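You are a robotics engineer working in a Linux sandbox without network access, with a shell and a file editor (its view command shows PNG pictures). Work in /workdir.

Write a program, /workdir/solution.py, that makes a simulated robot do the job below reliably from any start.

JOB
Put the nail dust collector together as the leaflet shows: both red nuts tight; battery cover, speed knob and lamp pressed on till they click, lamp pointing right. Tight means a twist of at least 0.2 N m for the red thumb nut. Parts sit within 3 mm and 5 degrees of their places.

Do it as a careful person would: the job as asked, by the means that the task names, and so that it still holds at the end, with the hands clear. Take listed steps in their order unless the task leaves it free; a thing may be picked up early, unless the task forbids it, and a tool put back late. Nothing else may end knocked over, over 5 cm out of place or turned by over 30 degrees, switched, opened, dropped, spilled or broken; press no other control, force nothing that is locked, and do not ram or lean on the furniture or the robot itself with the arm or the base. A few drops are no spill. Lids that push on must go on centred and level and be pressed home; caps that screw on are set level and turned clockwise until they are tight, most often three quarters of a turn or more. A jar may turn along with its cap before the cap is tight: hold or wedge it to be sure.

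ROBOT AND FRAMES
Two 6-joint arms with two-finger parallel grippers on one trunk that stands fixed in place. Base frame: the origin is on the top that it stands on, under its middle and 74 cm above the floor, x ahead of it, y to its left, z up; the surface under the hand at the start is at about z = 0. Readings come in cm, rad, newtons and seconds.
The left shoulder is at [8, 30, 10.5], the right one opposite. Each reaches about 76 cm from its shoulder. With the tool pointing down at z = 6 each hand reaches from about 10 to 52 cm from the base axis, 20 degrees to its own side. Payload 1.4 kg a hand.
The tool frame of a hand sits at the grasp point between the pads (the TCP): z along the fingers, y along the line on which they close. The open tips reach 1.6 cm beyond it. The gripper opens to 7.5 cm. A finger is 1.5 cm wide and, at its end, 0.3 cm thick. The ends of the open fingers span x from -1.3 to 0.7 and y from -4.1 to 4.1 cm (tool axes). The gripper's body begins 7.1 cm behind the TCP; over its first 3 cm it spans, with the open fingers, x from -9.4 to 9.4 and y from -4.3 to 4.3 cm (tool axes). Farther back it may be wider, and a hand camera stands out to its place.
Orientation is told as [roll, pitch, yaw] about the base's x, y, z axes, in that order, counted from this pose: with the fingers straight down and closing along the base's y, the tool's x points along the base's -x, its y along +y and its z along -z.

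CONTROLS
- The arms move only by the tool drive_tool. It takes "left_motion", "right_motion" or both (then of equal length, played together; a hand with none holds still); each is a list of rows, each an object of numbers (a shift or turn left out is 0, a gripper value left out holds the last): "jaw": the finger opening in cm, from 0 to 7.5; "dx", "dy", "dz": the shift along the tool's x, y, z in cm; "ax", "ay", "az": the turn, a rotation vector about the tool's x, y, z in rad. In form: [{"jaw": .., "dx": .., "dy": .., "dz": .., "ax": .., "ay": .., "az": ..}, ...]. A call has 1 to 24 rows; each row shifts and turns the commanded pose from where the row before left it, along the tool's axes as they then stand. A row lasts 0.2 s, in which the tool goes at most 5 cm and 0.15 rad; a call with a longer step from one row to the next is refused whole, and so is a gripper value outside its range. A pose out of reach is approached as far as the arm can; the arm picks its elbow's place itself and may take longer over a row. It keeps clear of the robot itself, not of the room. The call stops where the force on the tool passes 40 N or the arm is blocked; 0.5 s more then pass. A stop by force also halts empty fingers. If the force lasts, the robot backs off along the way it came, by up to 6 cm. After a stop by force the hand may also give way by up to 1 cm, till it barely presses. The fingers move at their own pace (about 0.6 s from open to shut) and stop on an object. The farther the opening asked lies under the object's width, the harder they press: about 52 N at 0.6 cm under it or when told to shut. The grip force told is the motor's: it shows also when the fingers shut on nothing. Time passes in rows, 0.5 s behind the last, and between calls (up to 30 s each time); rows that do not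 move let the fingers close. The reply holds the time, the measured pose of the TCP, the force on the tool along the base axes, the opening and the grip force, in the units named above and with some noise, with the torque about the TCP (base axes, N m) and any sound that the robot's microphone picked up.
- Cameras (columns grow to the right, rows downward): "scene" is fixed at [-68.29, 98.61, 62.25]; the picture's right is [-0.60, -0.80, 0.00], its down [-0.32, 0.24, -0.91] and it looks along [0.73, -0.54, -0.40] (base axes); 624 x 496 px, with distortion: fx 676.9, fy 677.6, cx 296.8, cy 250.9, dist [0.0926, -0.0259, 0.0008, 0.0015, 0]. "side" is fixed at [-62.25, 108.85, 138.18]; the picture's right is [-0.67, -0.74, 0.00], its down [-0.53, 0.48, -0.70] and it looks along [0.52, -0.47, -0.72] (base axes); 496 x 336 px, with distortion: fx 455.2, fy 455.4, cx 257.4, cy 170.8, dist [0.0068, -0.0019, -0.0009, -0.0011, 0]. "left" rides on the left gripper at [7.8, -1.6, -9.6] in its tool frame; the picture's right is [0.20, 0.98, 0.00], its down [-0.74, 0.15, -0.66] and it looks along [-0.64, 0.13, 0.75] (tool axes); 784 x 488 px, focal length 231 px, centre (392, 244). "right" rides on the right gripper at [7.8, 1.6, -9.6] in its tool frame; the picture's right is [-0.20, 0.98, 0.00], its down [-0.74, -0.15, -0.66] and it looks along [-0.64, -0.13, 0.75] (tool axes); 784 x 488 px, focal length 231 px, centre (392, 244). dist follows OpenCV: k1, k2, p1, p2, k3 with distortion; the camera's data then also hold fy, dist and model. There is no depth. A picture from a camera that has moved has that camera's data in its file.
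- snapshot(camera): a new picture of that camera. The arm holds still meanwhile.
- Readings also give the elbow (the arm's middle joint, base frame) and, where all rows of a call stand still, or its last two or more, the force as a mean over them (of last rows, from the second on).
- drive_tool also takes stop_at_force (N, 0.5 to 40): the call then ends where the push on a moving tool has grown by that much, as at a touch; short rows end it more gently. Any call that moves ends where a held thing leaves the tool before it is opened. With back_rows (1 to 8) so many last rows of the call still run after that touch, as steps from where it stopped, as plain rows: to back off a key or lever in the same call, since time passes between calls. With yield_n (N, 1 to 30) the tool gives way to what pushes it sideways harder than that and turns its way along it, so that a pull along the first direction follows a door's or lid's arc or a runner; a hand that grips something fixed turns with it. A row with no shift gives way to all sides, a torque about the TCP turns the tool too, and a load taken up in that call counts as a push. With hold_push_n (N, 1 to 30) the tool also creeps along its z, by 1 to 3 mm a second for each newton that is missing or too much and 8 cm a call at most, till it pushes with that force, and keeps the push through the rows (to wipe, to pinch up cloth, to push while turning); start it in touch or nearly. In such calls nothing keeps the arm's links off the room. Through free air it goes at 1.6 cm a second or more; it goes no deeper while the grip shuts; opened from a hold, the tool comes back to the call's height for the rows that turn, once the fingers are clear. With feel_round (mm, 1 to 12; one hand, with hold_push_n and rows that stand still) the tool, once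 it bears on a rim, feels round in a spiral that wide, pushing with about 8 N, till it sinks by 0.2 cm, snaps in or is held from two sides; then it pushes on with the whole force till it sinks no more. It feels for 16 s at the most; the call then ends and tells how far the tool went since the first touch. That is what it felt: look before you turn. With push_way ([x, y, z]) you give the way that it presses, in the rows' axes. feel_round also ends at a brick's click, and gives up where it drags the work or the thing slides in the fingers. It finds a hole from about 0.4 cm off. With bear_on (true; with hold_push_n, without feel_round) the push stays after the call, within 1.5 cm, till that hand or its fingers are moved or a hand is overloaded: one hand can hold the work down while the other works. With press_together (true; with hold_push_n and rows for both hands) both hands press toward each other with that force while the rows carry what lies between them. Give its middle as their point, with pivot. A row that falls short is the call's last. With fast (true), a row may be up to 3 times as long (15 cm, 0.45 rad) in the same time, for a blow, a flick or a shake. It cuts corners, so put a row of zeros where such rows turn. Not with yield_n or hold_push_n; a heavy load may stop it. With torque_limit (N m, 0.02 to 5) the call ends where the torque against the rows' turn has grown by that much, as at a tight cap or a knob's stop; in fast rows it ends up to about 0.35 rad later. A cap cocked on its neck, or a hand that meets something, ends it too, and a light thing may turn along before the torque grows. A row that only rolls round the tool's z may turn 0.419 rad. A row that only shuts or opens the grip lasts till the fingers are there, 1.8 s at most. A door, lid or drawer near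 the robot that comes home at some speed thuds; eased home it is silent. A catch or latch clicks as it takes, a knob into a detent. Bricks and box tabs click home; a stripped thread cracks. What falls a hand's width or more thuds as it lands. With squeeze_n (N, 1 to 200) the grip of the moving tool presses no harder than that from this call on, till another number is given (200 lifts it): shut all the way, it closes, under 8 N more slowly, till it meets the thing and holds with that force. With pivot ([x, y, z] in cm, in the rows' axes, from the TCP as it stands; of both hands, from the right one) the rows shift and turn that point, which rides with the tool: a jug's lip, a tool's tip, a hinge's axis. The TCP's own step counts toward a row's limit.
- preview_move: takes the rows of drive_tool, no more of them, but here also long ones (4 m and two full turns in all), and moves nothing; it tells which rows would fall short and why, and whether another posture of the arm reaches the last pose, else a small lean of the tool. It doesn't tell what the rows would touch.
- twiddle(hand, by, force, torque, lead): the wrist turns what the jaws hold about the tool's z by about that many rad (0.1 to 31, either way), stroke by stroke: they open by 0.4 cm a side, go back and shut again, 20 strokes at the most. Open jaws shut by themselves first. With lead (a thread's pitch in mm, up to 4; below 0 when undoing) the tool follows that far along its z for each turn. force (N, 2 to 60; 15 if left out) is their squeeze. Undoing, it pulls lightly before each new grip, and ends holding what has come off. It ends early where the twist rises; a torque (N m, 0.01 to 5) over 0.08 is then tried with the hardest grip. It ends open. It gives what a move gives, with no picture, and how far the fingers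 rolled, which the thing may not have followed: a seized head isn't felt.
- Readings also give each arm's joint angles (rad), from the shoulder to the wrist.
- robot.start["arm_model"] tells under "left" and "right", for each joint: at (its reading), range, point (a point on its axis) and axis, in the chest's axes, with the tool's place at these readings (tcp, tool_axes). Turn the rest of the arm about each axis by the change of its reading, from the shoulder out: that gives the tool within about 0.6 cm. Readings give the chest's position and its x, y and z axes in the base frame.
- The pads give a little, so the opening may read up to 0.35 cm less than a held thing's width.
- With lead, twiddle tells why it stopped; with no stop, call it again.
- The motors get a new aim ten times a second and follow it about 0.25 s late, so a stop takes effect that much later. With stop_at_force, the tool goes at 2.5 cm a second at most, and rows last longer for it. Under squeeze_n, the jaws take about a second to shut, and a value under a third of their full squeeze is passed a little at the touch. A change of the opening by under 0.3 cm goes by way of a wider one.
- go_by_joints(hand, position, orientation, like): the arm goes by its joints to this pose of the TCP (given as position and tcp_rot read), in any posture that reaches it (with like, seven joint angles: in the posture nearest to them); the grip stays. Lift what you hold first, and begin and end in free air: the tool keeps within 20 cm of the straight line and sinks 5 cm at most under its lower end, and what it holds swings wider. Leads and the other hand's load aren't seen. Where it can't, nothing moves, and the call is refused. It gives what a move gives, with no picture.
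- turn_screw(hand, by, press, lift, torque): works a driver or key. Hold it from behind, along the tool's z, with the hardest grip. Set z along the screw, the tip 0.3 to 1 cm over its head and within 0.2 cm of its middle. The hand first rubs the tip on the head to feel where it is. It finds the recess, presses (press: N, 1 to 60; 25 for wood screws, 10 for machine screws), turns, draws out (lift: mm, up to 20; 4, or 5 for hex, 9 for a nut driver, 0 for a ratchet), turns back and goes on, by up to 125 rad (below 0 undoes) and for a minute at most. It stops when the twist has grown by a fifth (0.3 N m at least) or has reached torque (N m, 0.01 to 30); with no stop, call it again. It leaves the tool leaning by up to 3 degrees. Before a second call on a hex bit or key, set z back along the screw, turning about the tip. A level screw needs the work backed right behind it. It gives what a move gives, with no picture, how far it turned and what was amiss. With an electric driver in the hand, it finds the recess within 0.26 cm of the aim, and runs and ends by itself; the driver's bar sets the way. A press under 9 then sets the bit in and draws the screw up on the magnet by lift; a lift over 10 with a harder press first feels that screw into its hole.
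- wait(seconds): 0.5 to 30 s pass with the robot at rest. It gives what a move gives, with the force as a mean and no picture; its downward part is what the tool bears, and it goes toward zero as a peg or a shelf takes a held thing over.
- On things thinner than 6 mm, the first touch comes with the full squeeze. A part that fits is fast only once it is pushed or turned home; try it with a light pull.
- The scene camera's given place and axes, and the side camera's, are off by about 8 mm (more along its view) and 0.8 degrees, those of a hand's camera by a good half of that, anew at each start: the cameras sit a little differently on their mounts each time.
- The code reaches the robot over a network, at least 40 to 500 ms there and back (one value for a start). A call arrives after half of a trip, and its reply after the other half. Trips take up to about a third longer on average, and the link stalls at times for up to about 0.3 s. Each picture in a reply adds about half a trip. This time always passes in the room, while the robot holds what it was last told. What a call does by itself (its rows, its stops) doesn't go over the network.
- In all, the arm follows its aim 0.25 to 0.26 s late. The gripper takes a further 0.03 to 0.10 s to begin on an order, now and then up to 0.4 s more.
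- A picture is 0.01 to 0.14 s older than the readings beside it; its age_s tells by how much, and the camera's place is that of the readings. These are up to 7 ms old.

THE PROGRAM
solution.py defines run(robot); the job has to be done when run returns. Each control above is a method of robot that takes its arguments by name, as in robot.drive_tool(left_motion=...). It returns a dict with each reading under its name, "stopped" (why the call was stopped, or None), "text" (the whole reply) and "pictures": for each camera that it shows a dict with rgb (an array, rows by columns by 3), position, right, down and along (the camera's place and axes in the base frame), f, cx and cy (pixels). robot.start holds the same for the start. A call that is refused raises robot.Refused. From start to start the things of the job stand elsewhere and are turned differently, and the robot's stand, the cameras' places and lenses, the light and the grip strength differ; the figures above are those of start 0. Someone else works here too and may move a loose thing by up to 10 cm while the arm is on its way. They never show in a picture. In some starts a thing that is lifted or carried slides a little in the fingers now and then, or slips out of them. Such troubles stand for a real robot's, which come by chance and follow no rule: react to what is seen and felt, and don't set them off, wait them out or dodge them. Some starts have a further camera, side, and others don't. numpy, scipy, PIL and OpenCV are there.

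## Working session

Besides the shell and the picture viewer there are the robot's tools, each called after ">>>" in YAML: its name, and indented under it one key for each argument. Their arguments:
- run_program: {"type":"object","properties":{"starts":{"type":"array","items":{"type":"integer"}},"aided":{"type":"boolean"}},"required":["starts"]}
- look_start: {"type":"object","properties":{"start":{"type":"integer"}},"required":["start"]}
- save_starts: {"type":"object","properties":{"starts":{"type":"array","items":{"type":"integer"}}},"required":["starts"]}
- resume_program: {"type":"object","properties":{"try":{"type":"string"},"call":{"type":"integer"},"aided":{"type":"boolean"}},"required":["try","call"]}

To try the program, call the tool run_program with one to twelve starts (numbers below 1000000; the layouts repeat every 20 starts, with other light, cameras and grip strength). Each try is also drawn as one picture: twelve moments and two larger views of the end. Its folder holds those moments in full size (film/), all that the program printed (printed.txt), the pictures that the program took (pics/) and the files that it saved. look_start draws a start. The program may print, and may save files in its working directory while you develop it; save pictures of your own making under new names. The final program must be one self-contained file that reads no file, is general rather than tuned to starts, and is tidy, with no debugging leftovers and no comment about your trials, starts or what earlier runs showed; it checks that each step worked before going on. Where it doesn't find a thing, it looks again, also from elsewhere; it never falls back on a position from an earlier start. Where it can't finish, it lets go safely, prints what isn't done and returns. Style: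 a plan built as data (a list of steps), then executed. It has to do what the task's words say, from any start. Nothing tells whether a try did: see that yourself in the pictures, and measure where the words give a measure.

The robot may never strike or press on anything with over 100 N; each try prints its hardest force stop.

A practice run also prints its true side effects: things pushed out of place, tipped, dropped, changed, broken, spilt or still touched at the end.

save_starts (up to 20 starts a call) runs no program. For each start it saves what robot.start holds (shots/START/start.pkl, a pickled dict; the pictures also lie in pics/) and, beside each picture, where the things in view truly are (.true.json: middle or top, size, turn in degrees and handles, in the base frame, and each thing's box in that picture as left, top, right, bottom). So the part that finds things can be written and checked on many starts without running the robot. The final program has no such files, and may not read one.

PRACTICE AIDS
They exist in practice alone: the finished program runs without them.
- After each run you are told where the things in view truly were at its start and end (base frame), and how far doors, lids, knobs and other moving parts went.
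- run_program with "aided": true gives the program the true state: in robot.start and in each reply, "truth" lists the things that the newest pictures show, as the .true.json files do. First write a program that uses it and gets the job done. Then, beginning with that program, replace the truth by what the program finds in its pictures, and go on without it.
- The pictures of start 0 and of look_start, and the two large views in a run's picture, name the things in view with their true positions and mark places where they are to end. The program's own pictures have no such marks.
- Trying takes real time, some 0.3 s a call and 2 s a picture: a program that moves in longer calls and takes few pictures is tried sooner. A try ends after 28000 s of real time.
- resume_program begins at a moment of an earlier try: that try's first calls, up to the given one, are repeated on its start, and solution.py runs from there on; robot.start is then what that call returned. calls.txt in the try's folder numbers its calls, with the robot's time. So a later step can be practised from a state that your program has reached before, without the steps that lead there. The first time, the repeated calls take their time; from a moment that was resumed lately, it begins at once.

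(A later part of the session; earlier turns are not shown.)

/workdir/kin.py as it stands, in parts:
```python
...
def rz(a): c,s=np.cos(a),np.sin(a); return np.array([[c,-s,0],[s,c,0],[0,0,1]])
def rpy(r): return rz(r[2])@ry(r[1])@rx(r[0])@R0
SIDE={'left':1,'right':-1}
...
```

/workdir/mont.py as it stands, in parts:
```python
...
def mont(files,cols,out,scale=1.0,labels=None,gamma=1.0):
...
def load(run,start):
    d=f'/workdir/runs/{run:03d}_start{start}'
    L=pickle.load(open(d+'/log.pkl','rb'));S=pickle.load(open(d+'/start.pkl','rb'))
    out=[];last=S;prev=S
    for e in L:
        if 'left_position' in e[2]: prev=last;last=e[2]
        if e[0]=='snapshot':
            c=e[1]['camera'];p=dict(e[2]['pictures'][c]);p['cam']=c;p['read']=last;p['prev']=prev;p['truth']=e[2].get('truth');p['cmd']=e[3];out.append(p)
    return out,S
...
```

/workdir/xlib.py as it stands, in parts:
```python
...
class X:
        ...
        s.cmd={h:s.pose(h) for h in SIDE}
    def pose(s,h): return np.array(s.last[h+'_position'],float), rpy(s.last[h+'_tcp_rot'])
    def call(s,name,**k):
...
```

View /workdir/v/a.png

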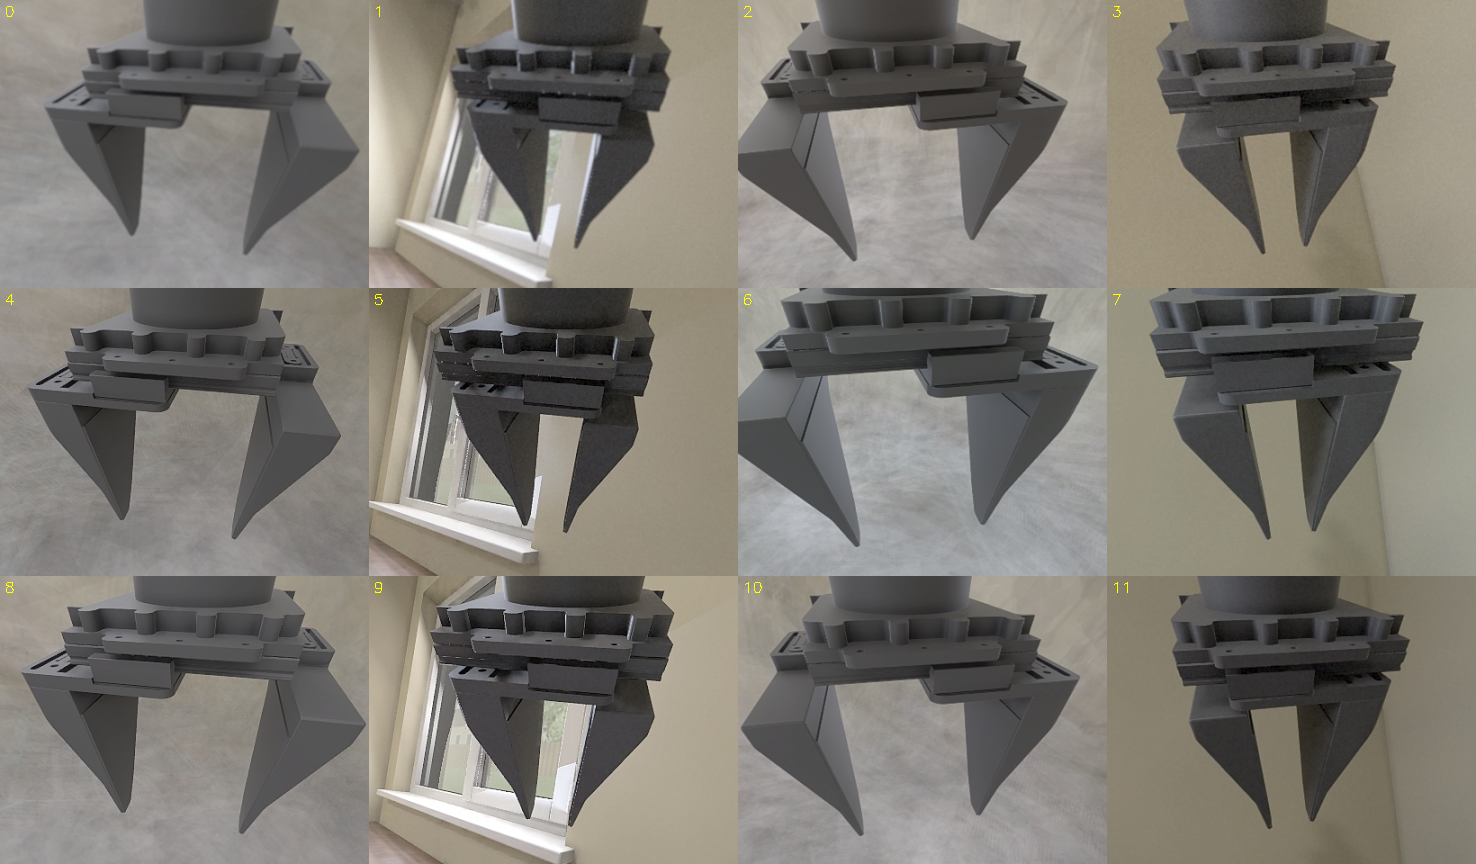

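View /workdir/v/b.png

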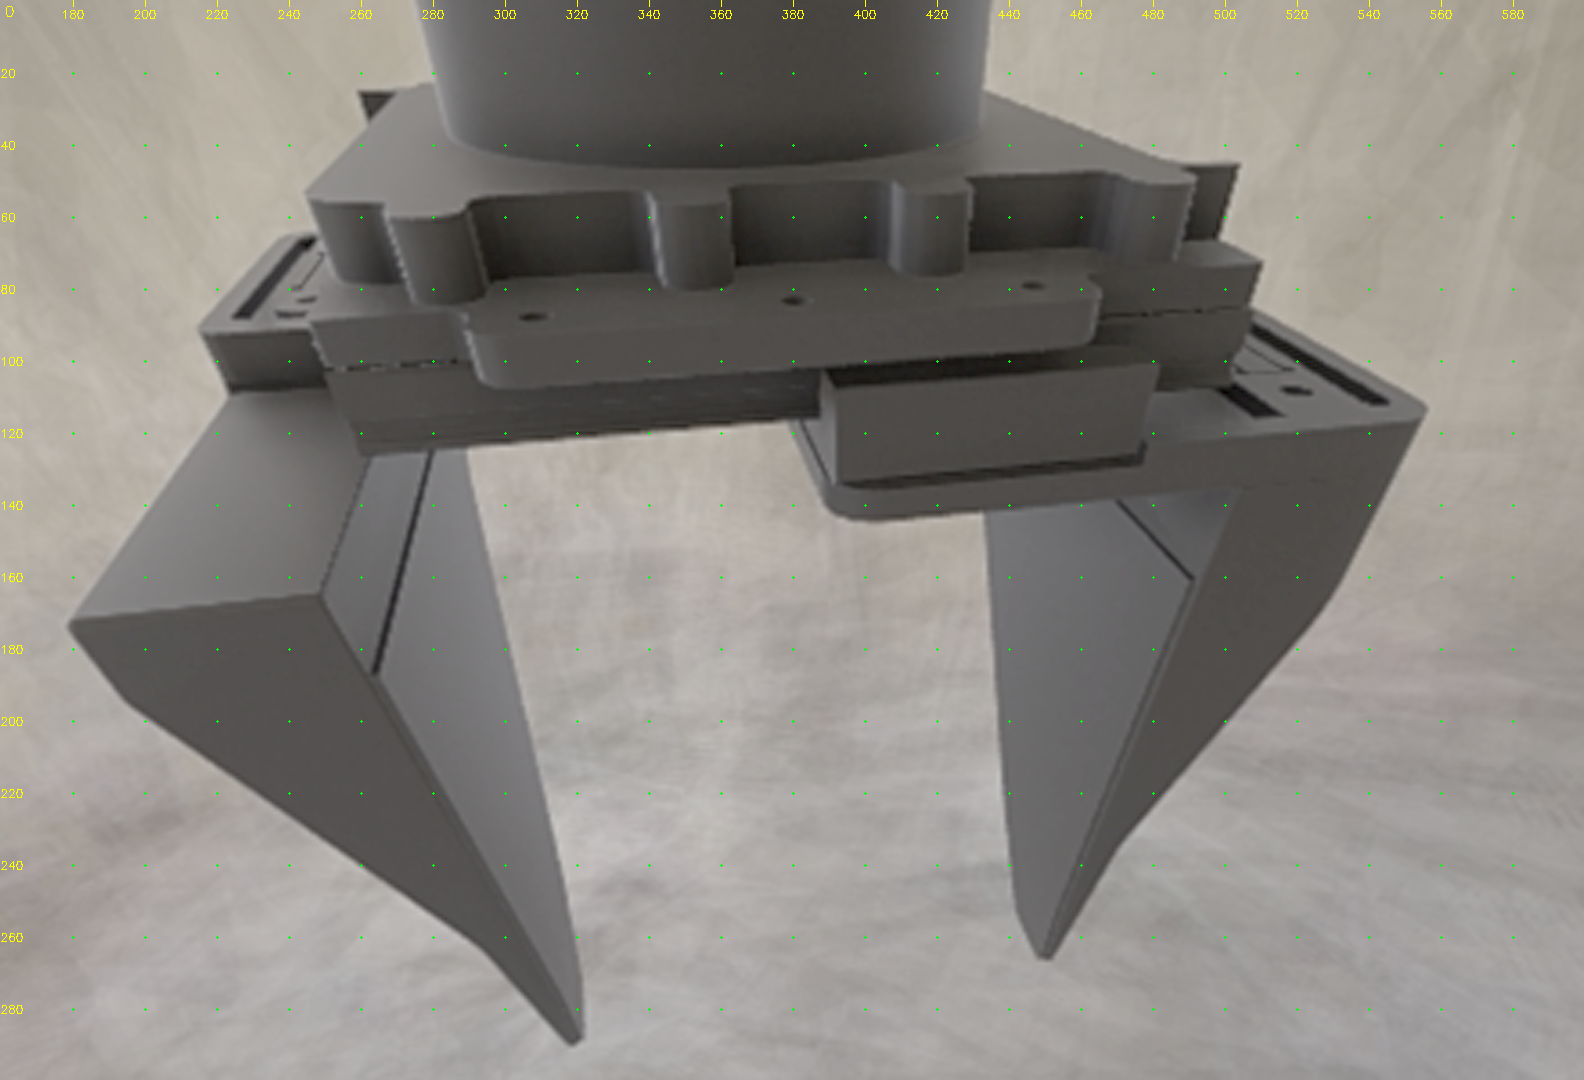

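```bash
cd /workdir; mkdir -p src; cat > vis0.py <<'E'
import numpy as np, cv2
from kin import *
F=230.6;CX=391.5;CY=243.5
def pose(p=(0,0,0),R=np.eye(3)):
    T=np.eye(4);T[:3,:3]=R;T[:3,3]=p;return T
def inv(T): return pose(-T[:3,:3].T@T[:3,3],T[:3,:3].T)
def apply(T,P): return np.asarray(P)@T[:3,:3].T+T[:3,3]
def exp6(v): return pose(v[:3],cv2.Rodrigues(np.array(v[3:],float))[0])
def log6(T): return np.r_[T[:3,3],Rot.from_matrix(T[:3,:3]).as_rotvec()]
def unit(v): return v/(np.linalg.norm(v,axis=-1,keepdims=True)+1e-12)
def mount0(h):
    s=SIDE[h];z=unit(np.array([-.6425,.133*s,.7545]));x=unit(np.array([.2027*s,.9792,0]));y=np.cross(z,x);x=np.cross(y,z)
    return pose([7.82,-1.62*s,-9.69],np.array([unit(x),unit(y),z]).T)
def proj(P): return P[...,:2]/np.maximum(P[...,2:],.1)*F+[CX,CY]
def normals(P,T):
    d=unit(T[:,:2]*P[:,2:]-P[:,:2]*T[:,2:]);return np.stack([-d[:,1],d[:,0]],1)
def jac(P,n):
    """d(n.uv)/dP"""
    z=P[:,2:];return np.c_[n*F/z,-(n*P[:,:2]).sum(1,keepdims=True)*F/z**2]
def prep(rgb): return cv2.GaussianBlur(rgb.astype(np.float32),(0,0),.7)
def search(img,uv,n,reach):
    s=np.arange(-reach-1,reach+1.01,.5);t=np.stack([n[:,1],-n[:,0]],1);prof=0
    for k in (-1.3,0,1.3):
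        m=((uv+k*t)[:,None]+s[None,:,None]*n[:,None]).astype(np.float32)
        prof=prof+cv2.remap(img,m,None,cv2.INTER_LINEAR,borderMode=cv2.BORDER_REPLICATE).astype(np.float32)/3
    g=np.linalg.norm(prof[:,2:]-prof[:,:-2],axis=2)/1.73;lev=prof[:,2:-2].mean(2)
    a,b,c=g[:,:-2],g[:,1:-1],g[:,2:]
    off=s[2:-2]+.25*(a-c)/np.minimum(a-2*b+c,-1e-6)
    st=np.where((b>a)&(b>=c),b/(1.5+.02*lev),0)
    sc=st/(st+2)*np.exp(-(s[2:-2]/reach)**2)
    i=sc.argmax(1);r=np.arange(len(i));st=st[r,i]
    return np.where(st>0,off[r,i],0),st**2/(st**2+2)
E
cat > fitgrip.py <<'E'
from vis0 import *
from mont import *
np.set_printoptions(precision=2,suppress=True,linewidth=150)
M=mount0('right')
def ray(u,v): return M[:3,:3]@np.array([(783-(160+u/3.6-.5)-CX)/F,(487-(v/3.6-.5)-CY)/F,1])
def hit(u,v,n,p): d=ray(u,v);n=np.array(n,float);return M[:3,3]+d*((p-M[:3,3])@n)/(d@n)
Y=lambda u,v,y:hit(u,v,[0,1,0],np.array([0,y,0]))
a5,a6,a7,a8,a9=[Y(*x,3.75) for x in [(583,1040),(580,978),(480,515),(320,595),(372,457)]]
n=np.cross(a8-a5,[0,1,0]);a1,a2,a3,a4=[hit(*x,n,a5) for x in [(68,626),(125,700),(478,946),(570,1046)]]
a0=hit(230,392,np.cross(a8-a9,[0,1,0]),a8)
b4,b5,b6,bb=[Y(*x,-3.75) for x in [(1040,958),(1016,908),(990,570),(1240,488)]]
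n=np.cross(bb-b4,[0,1,0]);b0,b1,b2,b3=[hit(*x,n,b4) for x in [(1395,480),(1328,608),(1115,852),(1051,958)]]
b7=hit(880,521,[1,0,0],bb);b8=hit(1100,501,[1,0,0],bb)
V=np.array([a0,a1,a2,a3,a4,a5,a6,a7,b0,b1,b2,b3,b4,b5,b6,b7,b8,a8]);sg=np.array([1]*8+[-1]*9+[1])
print(V,bb)
V[:,1]-=3.75*sg
E=[(0,1),(1,2),(2,3),(3,4),(4,5),(5,6),(6,7),(8,9),(9,10),(10,11),(11,12),(12,13),(13,14),(15,16),(1,17)]
W=[];D=[]
for i,j in E:
    k=max(1,int(np.linalg.norm(V[i]-V[j])/.22))
    for t in (np.arange(k)+.5)/k:
        w=np.zeros(len(V));w[i]=1-t;w[j]=t;W.append(w);d=np.zeros(len(V));d[i]=-1;d[j]=1;D.append(d)
W=np.array(W);D=np.array(D)
cams=[]
for s in (9,18,11):
    P,S=load(4,s)
    for h in ('right','left'):
        Q=[p for p in P if p['cam']==h]
        cams.append([h,[(7.5,prep(np.mean([p['rgb'] for p in Q[:-9]],0)))]+[(p['read'][h+'_finger_gap'],prep(p['rgb'])) for p in Q[-9:-3]],mount0(h)])
for s in range(20):
    d=pickle.load(open(f'shots/{s}/start.pkl','rb'))
    for h in ('right','left'): cams.append([h,[(7.5,prep(d['pictures'][h]['rgb']))],mount0(h)])
def pts(h,j,V):
    m=np.array([1,-SIDE[h],1]);return (W@(V+np.outer(sg,[0,j/2,0])))*m,(D@V)*m,m
V0=V.copy()
def solve(cs,nim,reach,free=True):
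    global V
    N=V.size+6*len(cs);H=np.zeros((N,N));b=np.zeros(N);rs=[]
    for k,c in enumerate(cs):
        h,ims,M=c;idx=np.r_[:V.size,V.size+6*k:V.size+6*k+6]
        for j,img in ims[:nim]:
            X,T,m=pts(h,j,V);P=apply(inv(M),X);n=normals(P,T@M[:3,:3]);r,w=search(img,proj(P),n,reach);w=w/(1+(r/(reach/5))**2)**2
            g=jac(P,n);J=np.c_[(W[:,:,None]*((g@M[:3,:3].T)*m)[:,None]).reshape(len(P),-1),-g,np.cross(g,P)]
            H[np.ix_(idx,idx)]+=J.T@(J*w[:,None]);b[idx]+=J.T@(w*r);rs.append(np.median(abs(r)))
        pw=1/np.array([.3]*3+[.005]*3)**2;i=idx[-6:];H[i,i]+=pw;b[i]-=pw*log6(inv(mount0(h))@M)
    i=np.arange(V.size);H[i,i]+=30 if free else 1e12
    for v in (5,6,7,12,13,14): H[3*v+1,3*v+1]+=1e5;b[3*v+1]-=1e5*V[v,1]
    d=np.linalg.solve(H,b);V=V+d[:V.size].reshape(-1,3)
    for k,c in enumerate(cs): c[2]=c[2]@exp6(d[V.size+6*k:][:6])
    return np.array(rs)
for nim in (1,2,3,5,7):
    for reach in (10,8,6,4,3): r=solve(cams[:1],nim,reach)
print(r)
G=np.mgrid[-1.2:1.21:.12,-1.2:1.21:.12,-1.2:1.21:.12].reshape(3,-1).T
for c in cams[1:]:
    h,ims,M=c;j,img=ims[0];X,T,m=pts(h,j,V);P=apply(inv(M),X);n=normals(P,T@M[:3,:3])
    g=cv2.GaussianBlur(np.log(img.mean(2)+10),(0,0),1.2);g=np.dstack([cv2.Sobel(g,-1,1,0),cv2.Sobel(g,-1,0,1)]);g/=np.linalg.norm(g,axis=2,keepdims=True)+.15
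    sc=(abs((cv2.remap(g,proj(P[None]-G[:,None]).astype(np.float32),None,1)*n).sum(2))**2).sum(1);c[2]=M@pose(G[sc.argmax()])
for reach in (6,4,3): r=solve(cams,7,reach,False)
for reach in (5,4,4,3,3,3,3,3,3,2.5,2.5,2.5,2.5,2.5,2.5): r=solve(cams,7,reach)
print(r);print(V)
L=np.array([np.r_[c[2][:3,3]-mount0(c[0])[:3,3],np.degrees(log6(inv(mount0(c[0]))@c[2])[3:])] for c in cams])
print(L[:6]);print(L[[6+18,6+19,6+36,6+37,6+22,6+23]]);print(L[6::2].mean(0),L[7::2].mean(0),L[6:].std(0))
pickle.dump((V,[c[2] for c in cams]),open('grip.pkl','wb'))
E
python3 fitgrip.py
```

```text
[[-1.02  5.17 -7.02]
 [ 2.67  5.16 -6.98]
 [ 2.59  5.23 -6.4 ]
 [ 2.07  4.2  -2.75]
 [ 1.66  3.95  0.1 ]
 [ 1.68  3.75 -0.02]
 [ 0.78  3.75 -0.17]
 [-2.42  3.75 -5.14]
 [ 0.8  -5.45 -6.1 ]
 [ 0.67 -5.54 -4.62]
 [ 0.3  -4.27 -0.46]
 [ 0.03 -3.98  2.58]
 [ 0.04 -3.75  2.51]
 [-1.19 -3.75  2.57]
 [-4.86 -3.75 -2.32]
 [ 0.81 -0.24 -6.2 ]
 [ 0.81 -2.33 -6.19]
 [ 2.67  3.75 -7.02]] [ 0.81 -3.75 -6.18]
[0.12 0.16 0.11 0.12 0.14 0.11 0.23]
[0.14 0.11 0.13 0.18 0.16 0.16 0.32 0.21 0.18 0.22 0.23 0.29 0.26 0.34 0.11 0.08 0.13 0.19 0.2  0.19 0.2  0.12 0.11 0.15 0.19 0.23 0.22 0.21 0.1
 0.11 0.11 0.12 0.13 0.18 0.18 0.07 0.12 0.11 0.15 0.23 0.2  0.2  0.21 0.13 0.14 0.17 0.1  0.2  0.11 0.14 0.1  0.13 0.21 0.17 0.19 0.19 0.15 0.13
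 0.14 0.09 0.11 0.16 0.2  0.17 0.11 0.12 0.24 0.15 0.27 0.18 0.18 0.13 0.14 0.13 0.18 0.17 0.18 0.15 0.12 0.15 0.21 0.18]
[[-1.01  2.21 -6.33]
 [ 0.93  2.2  -6.33]
 [ 0.47  2.5  -5.33]
 [ 0.46  0.75 -1.11]
 [ 0.42  0.38  1.08]
 [ 0.72  0.    1.89]
 [-1.29  0.    1.26]
 [-4.18  0.   -4.18]
 [ 0.35 -2.45 -6.09]
 [ 0.5  -2.27 -4.78]
 [ 0.52 -0.73 -1.14]
 [ 0.49 -0.23  1.7 ]
 [ 0.17 -0.    1.74]
 [-0.97 -0.    1.34]
 [-4.08 -0.   -2.9 ]
 [ 0.92  3.51 -6.5 ]
 [ 0.8   1.42 -6.43]
 [ 1.87 -0.27 -6.8 ]]
[[-0.1  -0.34 -0.2  -0.07 -0.16  0.27]
 [ 0.51  0.25 -0.39 -0.22  0.12  0.27]
 [-0.51 -0.11  0.6   0.09  0.38  0.22]
 [ 0.47 -0.34 -0.32  0.29 -0.28 -0.05]
 [-0.16  0.15 -0.11 -0.07 -0.45 -0.09]
 [-0.11  0.    0.02  0.14 -0.06 -0.11]]
[[-0.08 -0.37 -0.21 -0.06 -0.03  0.16]
 [ 0.47  0.26 -0.42 -0.04  0.13  0.15]
 [-0.52 -0.06  0.61  0.02  0.14  0.22]
 [ 0.47 -0.4  -0.3   0.19 -0.07 -0.07]
 [-0.13  0.08 -0.12 -0.13 -0.15 -0.19]
 [-0.1  -0.    0.03  0.06 -0.02 -0.07]]
[-0.03  0.03  0.11 -0.02 -0.02  0.01] [ 0.03 -0.01 -0.11  0.01 -0.01  0.02] [0.39 0.19 0.4  0.14 0.11 0.21]
```

```bash
cd /workdir; python3 - <<'E'
s=open('fitgrip.py').read()
a=s.index("M=mount0('right')");b=s.index('cams=[]')
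s=s[:a]+'''V=np.array([[.52,2.3,-4.9],[.52,.73,-1.14],[.45,.23,1.62],[.3,0,1.65],[-.97,0,1.3],[-4.08,0,-2.9],[.6,2.3,-6.2],[-1.01,2.3,-6.25],[.55,2.3,-6.2],[.6,-3.5,-6.3],[.6,-1.4,-6.3],[.6,0,-6.2]])
E=[(i,i+1,s) for i in range(5) for s in (1,-1)]+[(0,6,1),(6,7,1),(6,11,1),(0,8,-1),(9,10,-1)]
W=[];D=[];sg=[]
for i,j,s in E:
    k=max(1,int(np.linalg.norm(V[i]-V[j])/.22))
    for t in (np.arange(k)+.5)/k:
        w=np.zeros(len(V));w[i]=1-t;w[j]=t;W.append(w);d=np.zeros(len(V));d[i]=-1;d[j]=1;D.append(d);sg.append(s)
W=np.array(W);D=np.array(D);sg=np.array(sg)
'''+s[b:]
s=s.replace("m=np.array([1,-SIDE[h],1]);return (W@(V+np.outer(sg,[0,j/2,0])))*m,(D@V)*m,m","m=np.c_[sg*sg,-SIDE[h]*sg,sg*sg];return (W@V+[0,j/2,0])*m,(D@V)*m,m")
s=s.replace("(5,6,7,12,13,14)","(3,4,5,11)")
a=s.index("for nim in (1,2");b=s.index('G=np.mgrid')
s=s[:a]+s[b:].replace("cams[1:]","cams")
s=s.replace("H[i,i]+=30 if","H[i,i]+=300 if").replace("print(r);print(V)","print(np.median(r),r.max());print(V)").replace("2.5,2.5):","2.5,2.5)+(2.5,)*15:")
s+='''
out=[]
for c in cams[:6:3]:
    h,ims,M=c
    for j,img in ims[::6]:
        im=cv2.resize((255*(img/255)**.6).astype(np.uint8)[:,:,::-1],None,fx=2,fy=2)
        for u in proj(apply(inv(M),pts(h,j,V)[0])): cv2.circle(im,(int(u[0]*2+1),int(u[1]*2+1)),1,(0,255,0),-1)
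        out.append(im[::-1,::-1][200:600,340:1200].copy())
mont(out,2,'v/a.png')
'''
open('fitgrip.py','w').write(s)
E
python3 fitgrip.py
```

```text
0.15107469260692596 0.37459085136651993
[[ 0.48  2.28 -4.81]
 [ 0.48  0.74 -1.13]
 [ 0.46  0.26  1.6 ]
 [ 0.43  0.    1.6 ]
 [-0.79  0.    1.57]
 [-4.09  0.   -2.83]
 [ 0.53  2.5  -6.09]
 [-1.01  2.48 -6.11]
 [ 0.3   2.47 -6.18]
 [ 0.56 -3.5  -6.32]
 [ 0.57 -1.4  -6.32]
 [ 0.51 -0.   -6.22]]
[[-0.1  -0.34 -0.2  -0.05 -0.17  0.15]
 [ 0.52  0.21 -0.38 -0.36  0.22  0.28]
 [-0.53 -0.12  0.63  0.11  0.39  0.08]
 [ 0.49 -0.33 -0.35  0.24 -0.36  0.06]
 [-0.15  0.14 -0.12 -0.14 -0.36 -0.22]
 [-0.11  0.    0.03  0.1  -0.08 -0.02]]
[[-0.1  -0.36 -0.21 -0.04 -0.08  0.08]
 [ 0.47  0.24 -0.42 -0.08  0.17  0.23]
 [-0.54 -0.04  0.64  0.06  0.07  0.16]
 [ 0.47 -0.41 -0.33  0.14 -0.06 -0.02]
 [-0.13  0.09 -0.13 -0.16 -0.13 -0.25]
 [-0.11 -0.02  0.04  0.02  0.03 -0.02]]
[-0.04  0.04  0.13 -0.02 -0.03 -0.06] [ 0.03 -0.02 -0.11 -0.    0.03  0.07] [0.39 0.19 0.42 0.12 0.1  0.21]
```

View /workdir/v/a.png

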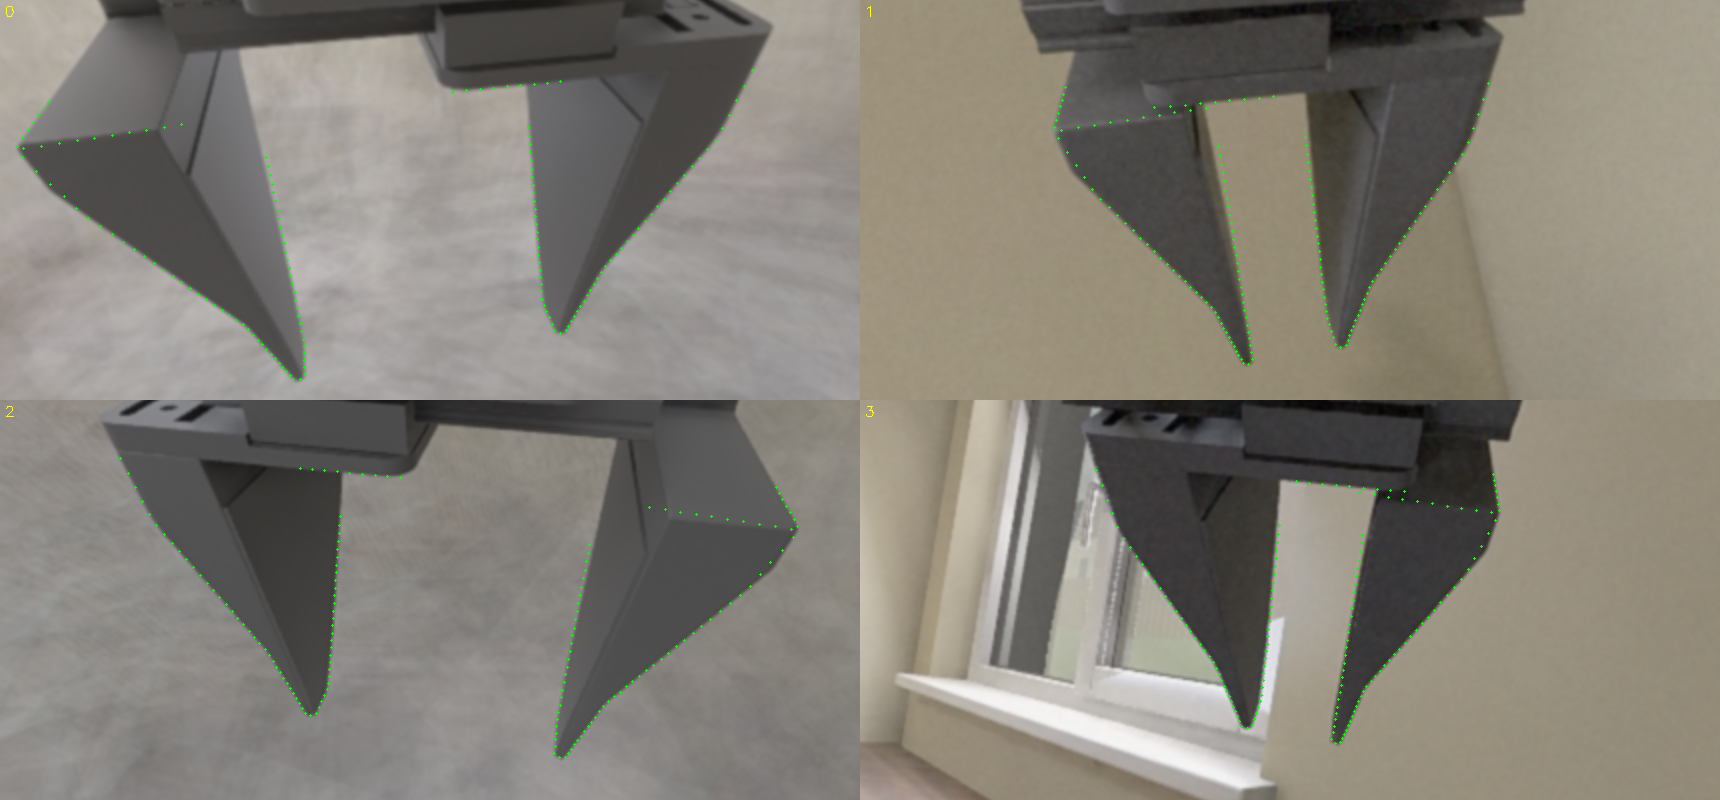

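```bash
cd /workdir; cat >> vis0.py <<'E'
from scipy.spatial import ConvexHull
def outline(hx,hy,r,z,at=(0,0)):
    a=np.linspace(0,np.pi/2,7) if r else np.zeros(1)
    if r and r>=max(hx,hy): a=a[:-1]
    out=[np.c_[sx*(hx-r)+r*np.cos(a+k*np.pi/2)+at[0],sy*(hy-r)+r*np.sin(a+k*np.pi/2)+at[1],a*0+z] for k,(sx,sy) in enumerate(((1,1),(-1,1),(-1,-1),(1,-1)))]
    return np.vstack(out)
def box(hx,hy,z0,z1,r=0,at=(0,0)): return [outline(hx,hy,r,z,at) for z in (z0,z1)]
def turned(prof,at=(0,0)): return [outline(r,r,r,z,at) for r,z in prof]
class Shape:
    def __init__(s,step=.4): s.rows=[];s.solids=[];s.step=step
    def edge(s,a,b,n1,n2,w=1,kind=None):
        a=np.array(a,float);b=np.array(b,float);L=np.linalg.norm(b-a);k=max(1,int(L/s.step+.4321))
        if kind is None: kind=0 if np.dot(n1,n2)>.75 else 1
        for t in (np.arange(k)+.5)/k: s.rows.append(np.r_[a+t*(b-a),(b-a)/L,n1,n2,kind,w,L/k])
    def solid(s,rings):
        e=ConvexHull(np.vstack(rings)).equations;s.solids.append(e[np.unique(e.round(3),axis=0,return_index=True)[1]])
    def add(s,rings,w=1,foot=.3,solid=True,rim=False):
        G=np.array(rings);Nx=np.roll(G,-1,1)
        N=unit(np.cross(Nx[1:]-G[:-1],G[1:]-Nx[:-1]))
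        cap=lambda g:unit(np.cross(g,np.roll(g,-1,0)).sum(0))*np.ones_like(g)
        B=np.array([-cap(G[0]),*N,cap(G[-1])])
        for k in range(len(G)):
            for m in range(G.shape[1]):
                ww=w*(foot if k==0 else 1)
                if ww and (not rim or k==len(G)-1): s.edge(G[k,m],Nx[k,m],B[k,m],B[k+1,m],ww)
                if k and not rim: s.edge(G[k-1,m],G[k,m],B[k,m-1],B[k,m],w)
        if solid and not rim: s.solid(G)
        return s
    def done(s):
        A=np.array(s.rows);s.P,s.T,s.n1,s.n2=A[:,:3],A[:,3:6],A[:,6:9],A[:,9:12];s.kind,s.w,s.len=A[:,12:].T;return s
    def hides(s,eye,P):
        out=np.zeros(len(P),bool);D=eye-P
        for e in s.solids:
            a=P@e[:,:3].T+e[:,3]+.03;b=D@e[:,:3].T;t=-a/np.where(abs(b)<1e-9,1e-9,b)
            out|=np.maximum(np.where(b<0,t,0).max(1),0)<np.minimum(np.where(b>=0,t,1).min(1),1)
        return out
    def seen(s,eye):
        D=eye-s.P;f1=(D*s.n1).sum(1)>0;f2=(D*s.n2).sum(1)>0
        i=np.flatnonzero(np.where(s.kind>0,f1|f2,f1^f2));return i[~s.hides(eye,s.P[i])]
def hand_mask(M,jaw,grow=4):
    m=np.zeros((488,784),np.uint8)
    lo=np.array([[.46,.26,1.6],[.45,0,1.6],[-.8,0,1.6],[-.8,.26,1.6],[.48,.74,-1.13],[.48,0,-1.13],[-2.8,0,-1.13],[-2.8,.4,-1.13]])
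    hi=np.array([*lo[4:],[.48,2.28,-4.8],[.55,2.5,-6.9],[.55,0,-6.9],[-6.9,0,-6.9],[-6.9,2.5,-6.9]])
    parts=[(q+[0,jaw/2,0])*[1,s,1] for q in (lo,hi) for s in (1,-1)]+[np.vstack(box(3.9,4.9,-10,-6.3,at=(-3.3,0))),np.vstack(box(3,3,-14,-7,at=(-4.4,0)))]
    for q in parts: cv2.fillConvexPoly(m,cv2.convexHull(proj(apply(inv(M),q)).round().astype(np.int32)),1)
    m[:2]=m[-2:]=1;m[:,:2]=m[:,-2:]=1
    return cv2.dilate(m,np.ones((2*grow+1,)*2,np.uint8))>0
def visible(sh,T,mask):
    i=sh.seen(inv(T)[:3,3]);P=apply(T,sh.P[i]);uv=proj(P);q=np.clip(uv,0,[783,487]).round().astype(int)
    return i[(P[:,2]>1)&~mask[q[:,1],q[:,0]]]
def overlay(rgb,items,k=2,mask=None):
    im=cv2.resize(rgb[:,:,::-1],None,fx=k,fy=k,interpolation=cv2.INTER_CUBIC);U=[]
    for sh,T in items:
        i=visible(sh,T,mask);uv=proj(apply(T,sh.P[i]));U.append(uv)
        for u in uv: cv2.circle(im,(int((u[0]+.5)*k),int((u[1]+.5)*k)),1,(0,255,0),-1)
    return im,np.vstack(U)*k
E
cat > fithouse.py <<'E'
from vis0 import *
from mont import *
np.set_printoptions(precision=2,suppress=True,linewidth=150)
g=dict(H=8.6,hy=10.,cr=2.,wx=0.,wy=-2.4,rx=10.8,ry=6.8,rd=.3,ix=10.3,iy=6.3,lz=5.3,ly=5.8,fz=.4,bx=-13.7,by=-2.4,bhx=1.9,bhy=3.6,bd=1.,ox=13.7,oy=5.,orad=1.25,px=7.,py=7.1,pr=.3,ph=1.,lx=-13.7,ly2=5.5,lr=.3,lh=1.,kx=13.7,ky=-5.4,kr=.3,kh=1.,sx=6.,sy=-2.4,sr=.3,sz=4.,br=.7,bz=2.5)
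def make(g):
    globals().update(g);s=Shape(.6);w=(wx,wy)
    s.add(box(16.6,hy,0,H,cr),foot=.1,solid=False)
    s.add(box(rx,ry,0,H,at=w),rim=True);s.add(box(ix,iy,0,H-rd,at=w),rim=True,w=.5)
    s.add(box(bhx,bhy,0,H,at=(bx,by)),rim=True);s.add(turned([(orad,0),(orad,H)],(ox,oy)),rim=True)
    Z=[0,0,1]
    for k in (1,-1):
        s.edge([-10,wy+k*ly,lz],[10,wy+k*ly,lz],Z,Z,.3,1)
        s.edge([wx+k*ix,wy-5.5,fz],[wx+k*ix,wy+5.5,fz],Z,Z,.1,1)
        s.edge([bx+k*bhx,by-2,H-bd],[bx+k*bhx,by+2,H-bd],[-k,0,0],[-k,0,0],.05,1)
    s.step=.25
    for at,r,z0,z1 in [((px,py),pr,H,H+ph),((-px,py),pr,H,H+ph),((lx,ly2),lr,H,H+lh),((kx,ky),kr,H,H+kh)]+[((k*sx,sy),*a) for k in (1,-1) for a in ((sr,bz,sz),(br,fz,bz))]:
        s.add(turned([(r,z0),(r,z1)],at),w=.3,foot=0)
    for a in ((3.1,9,(13.45,0)),(3.1,9,(-13.45,0)),(15,3,(0,6.95)),(15,.6,(0,-9.35))): s.solid(box(a[0],a[1],0,H-rd,at=a[2]))
    for a in ((2.9,9,(13.7,0)),(2.9,9,(-13.7,0)),(15,2.8,(0,7.2)),(15,.4,(0,-9.6))): s.solid(box(a[0],a[1],0,H,at=a[2]))
    return s.done()
import kin
MM=pickle.load(open('grip.pkl','rb'))[1];views=[]
for a,(st,hp) in enumerate(((9,(23.8,4.2,-4)),(18,(27.5,.3,160)),(11,(36.3,-7.2,-95)))):
    P,S=load(4,st);TH=pose([hp[0],hp[1],0],kin.rz(np.radians(hp[2])))
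    for b,h in enumerate(('right','left')):
        M=MM[2*a+b];mask=hand_mask(M,7.5)
        for p in [p for p in P if p['cam']==h][:-9]:
            Tt=pose(p['read'][h+'_position'],rpy(p['read'][h+'_tcp_rot']))
            views.append(dict(st=st,h=h,M=M,mask=mask,rgb=p['rgb'],img=cv2.GaussianBlur(p['rgb'],(0,0),.7),T=inv(Tt@M)@TH,Tt=Tt,TH=TH,read=p['read'],prev=p['prev'],cmd=p['cmd']))
sh=make(g)
G=Rot.from_rotvec(np.radians(np.mgrid[-9:9.1:1,-9:9.1:1,-9:9.1:1.5].reshape(3,-1).T)).as_matrix()
def lin(v,reach):
    T=v['T'];i=visible(sh,T,v['mask']);P=apply(T,sh.P[i]);n=normals(P,sh.T[i]@T[:3,:3].T);r,w=search(v['img'],proj(P),n,reach)
    v['q']=np.average((abs(r)<1)*w,weights=sh.w[i]*sh.len[i])
    w=w*sh.w[i]*sh.len[i]/(1+(r/(reach/4))**2)**2;gg=jac(P,n);return i,r,w,gg,np.c_[gg,np.cross(P,gg)]
for v in views:
    T=v['T'];i=visible(sh,T,v['mask']);i=i[sh.w[i]>.6];c=inv(v['M'])[:3,3];P=apply(T,sh.P[i]);n=normals(P,sh.T[i]@T[:3,:3].T)
    e=cv2.GaussianBlur(np.log(v['img'].mean(2)+10).astype(np.float32),(0,0),2.5);e=np.dstack([cv2.Sobel(e,-1,1,0),cv2.Sobel(e,-1,0,1)]);e/=np.linalg.norm(e,axis=2,keepdims=True)+.2;e[v['mask']]=0
    sc=((cv2.remap(e,proj((P-c)@G.transpose(0,2,1)+c).astype(np.float32),None,1)*n).sum(2)**2).sum(1);R=G[sc.argmax()]
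    best=None
    for T0 in (pose(c-R@c,R)@T,T):
      for sched in ((20,16,12,10),(10,)):
        v['T']=T0
        for reach in sched+(8,6,5,4,3):
            i,r,w,gg,J=lin(v,reach);v['T']=exp6(np.linalg.solve(J.T@(J*w[:,None])+np.diag([30]*3+[3e3]*3),J.T@(w*r)))@v['T']
        if best is None or v['q']>best[0]: best=(v['q'],v['T'])
    v['T']=best[1]
keys=list(g)
for reach in (5,5,4,4,4,3,3,3,3,3,2.5,2.5,2.5,2.5,2,2,2):
    sh=make(g);dP=np.stack([(make({**g,k:g[k]+1e-6}).P-sh.P)/1e-6 for k in keys],2)
    HH=np.eye(len(keys))*10;bb=np.zeros(len(keys));keep=[]
    for v in views:
        i,r,w,gg,J=lin(v,reach);K=np.einsum('ni,nik->nk',gg@v['T'][:3,:3],dP[i])
        A=np.linalg.inv(J.T@(J*w[:,None])+np.diag([3]*3+[3e2]*3));B=K.T@(J*w[:,None]);c=J.T@(w*r);keep.append((A,B,c))
        if v['q']>.45: HH+=K.T@(K*w[:,None])-B@A@B.T;bb+=K.T@(w*r)-B@A@c
    d=np.linalg.solve(HH,bb)
    for k,x in zip(keys,d): g[k]+=x
    for v,(A,B,c) in zip(views,keep): v['T']=exp6(A@(c-B.T@d))@v['T']
print({k:round(float(x),3) for k,x in g.items()});print(np.sort([v['q'] for v in views])[::8])
sh=make(g)
out=[]
for j in (36+20,72+10,72+50,144+8):
    v=views[j];im,U=overlay(v['rgb'],[(sh,v['T'])],2,v['mask']);out.append(im[::-1,::-1][400:,300:1250].copy())
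mont(out,2,'v/a.png')
pickle.dump([{k:x for k,x in v.items() if k not in('rgb','img','mask')} for v in views],open('views.pkl','wb'))
E
time python3 fithouse.py
```

```text
{'H': 8.159, 'hy': 10.084, 'cr': 1.759, 'wx': -0.005, 'wy': -2.483, 'rx': 10.683, 'ry': 6.75, 'rd': 0.306, 'ix': 10.24, 'iy': 6.352, 'lz': 4.918, 'ly': 5.767, 'fz': 0.395, 'bx': -13.648, 'by': -2.484, 'bhx': 1.883, 'bhy': 3.535, 'bd': 1.0, 'ox': 13.625, 'oy': 4.954, 'orad': 1.253, 'px': 6.93, 'py': 7.087, 'pr': 0.336, 'ph': 0.906, 'lx': -13.623, 'ly2': 5.522, 'lr': 0.268, 'lh': 1.065, 'kx': 13.656, 'ky': -5.44, 'kr': 0.295, 'kh': 0.984, 'sx': 5.929, 'sy': -2.476, 'sr': 0.277, 'sz': 3.573, 'br': 0.708, 'bz': 2.238}
[0.2  0.32 0.34 0.38 0.4  0.43 0.45 0.47 0.5  0.52 0.55 0.57 0.61 0.63 0.69 0.71 0.75 0.76 0.78 0.79 0.81 0.82 0.83 0.84 0.86 0.87 0.89]
real	2m49.477s
user	3m11.000s
sys	0m4.120s
```

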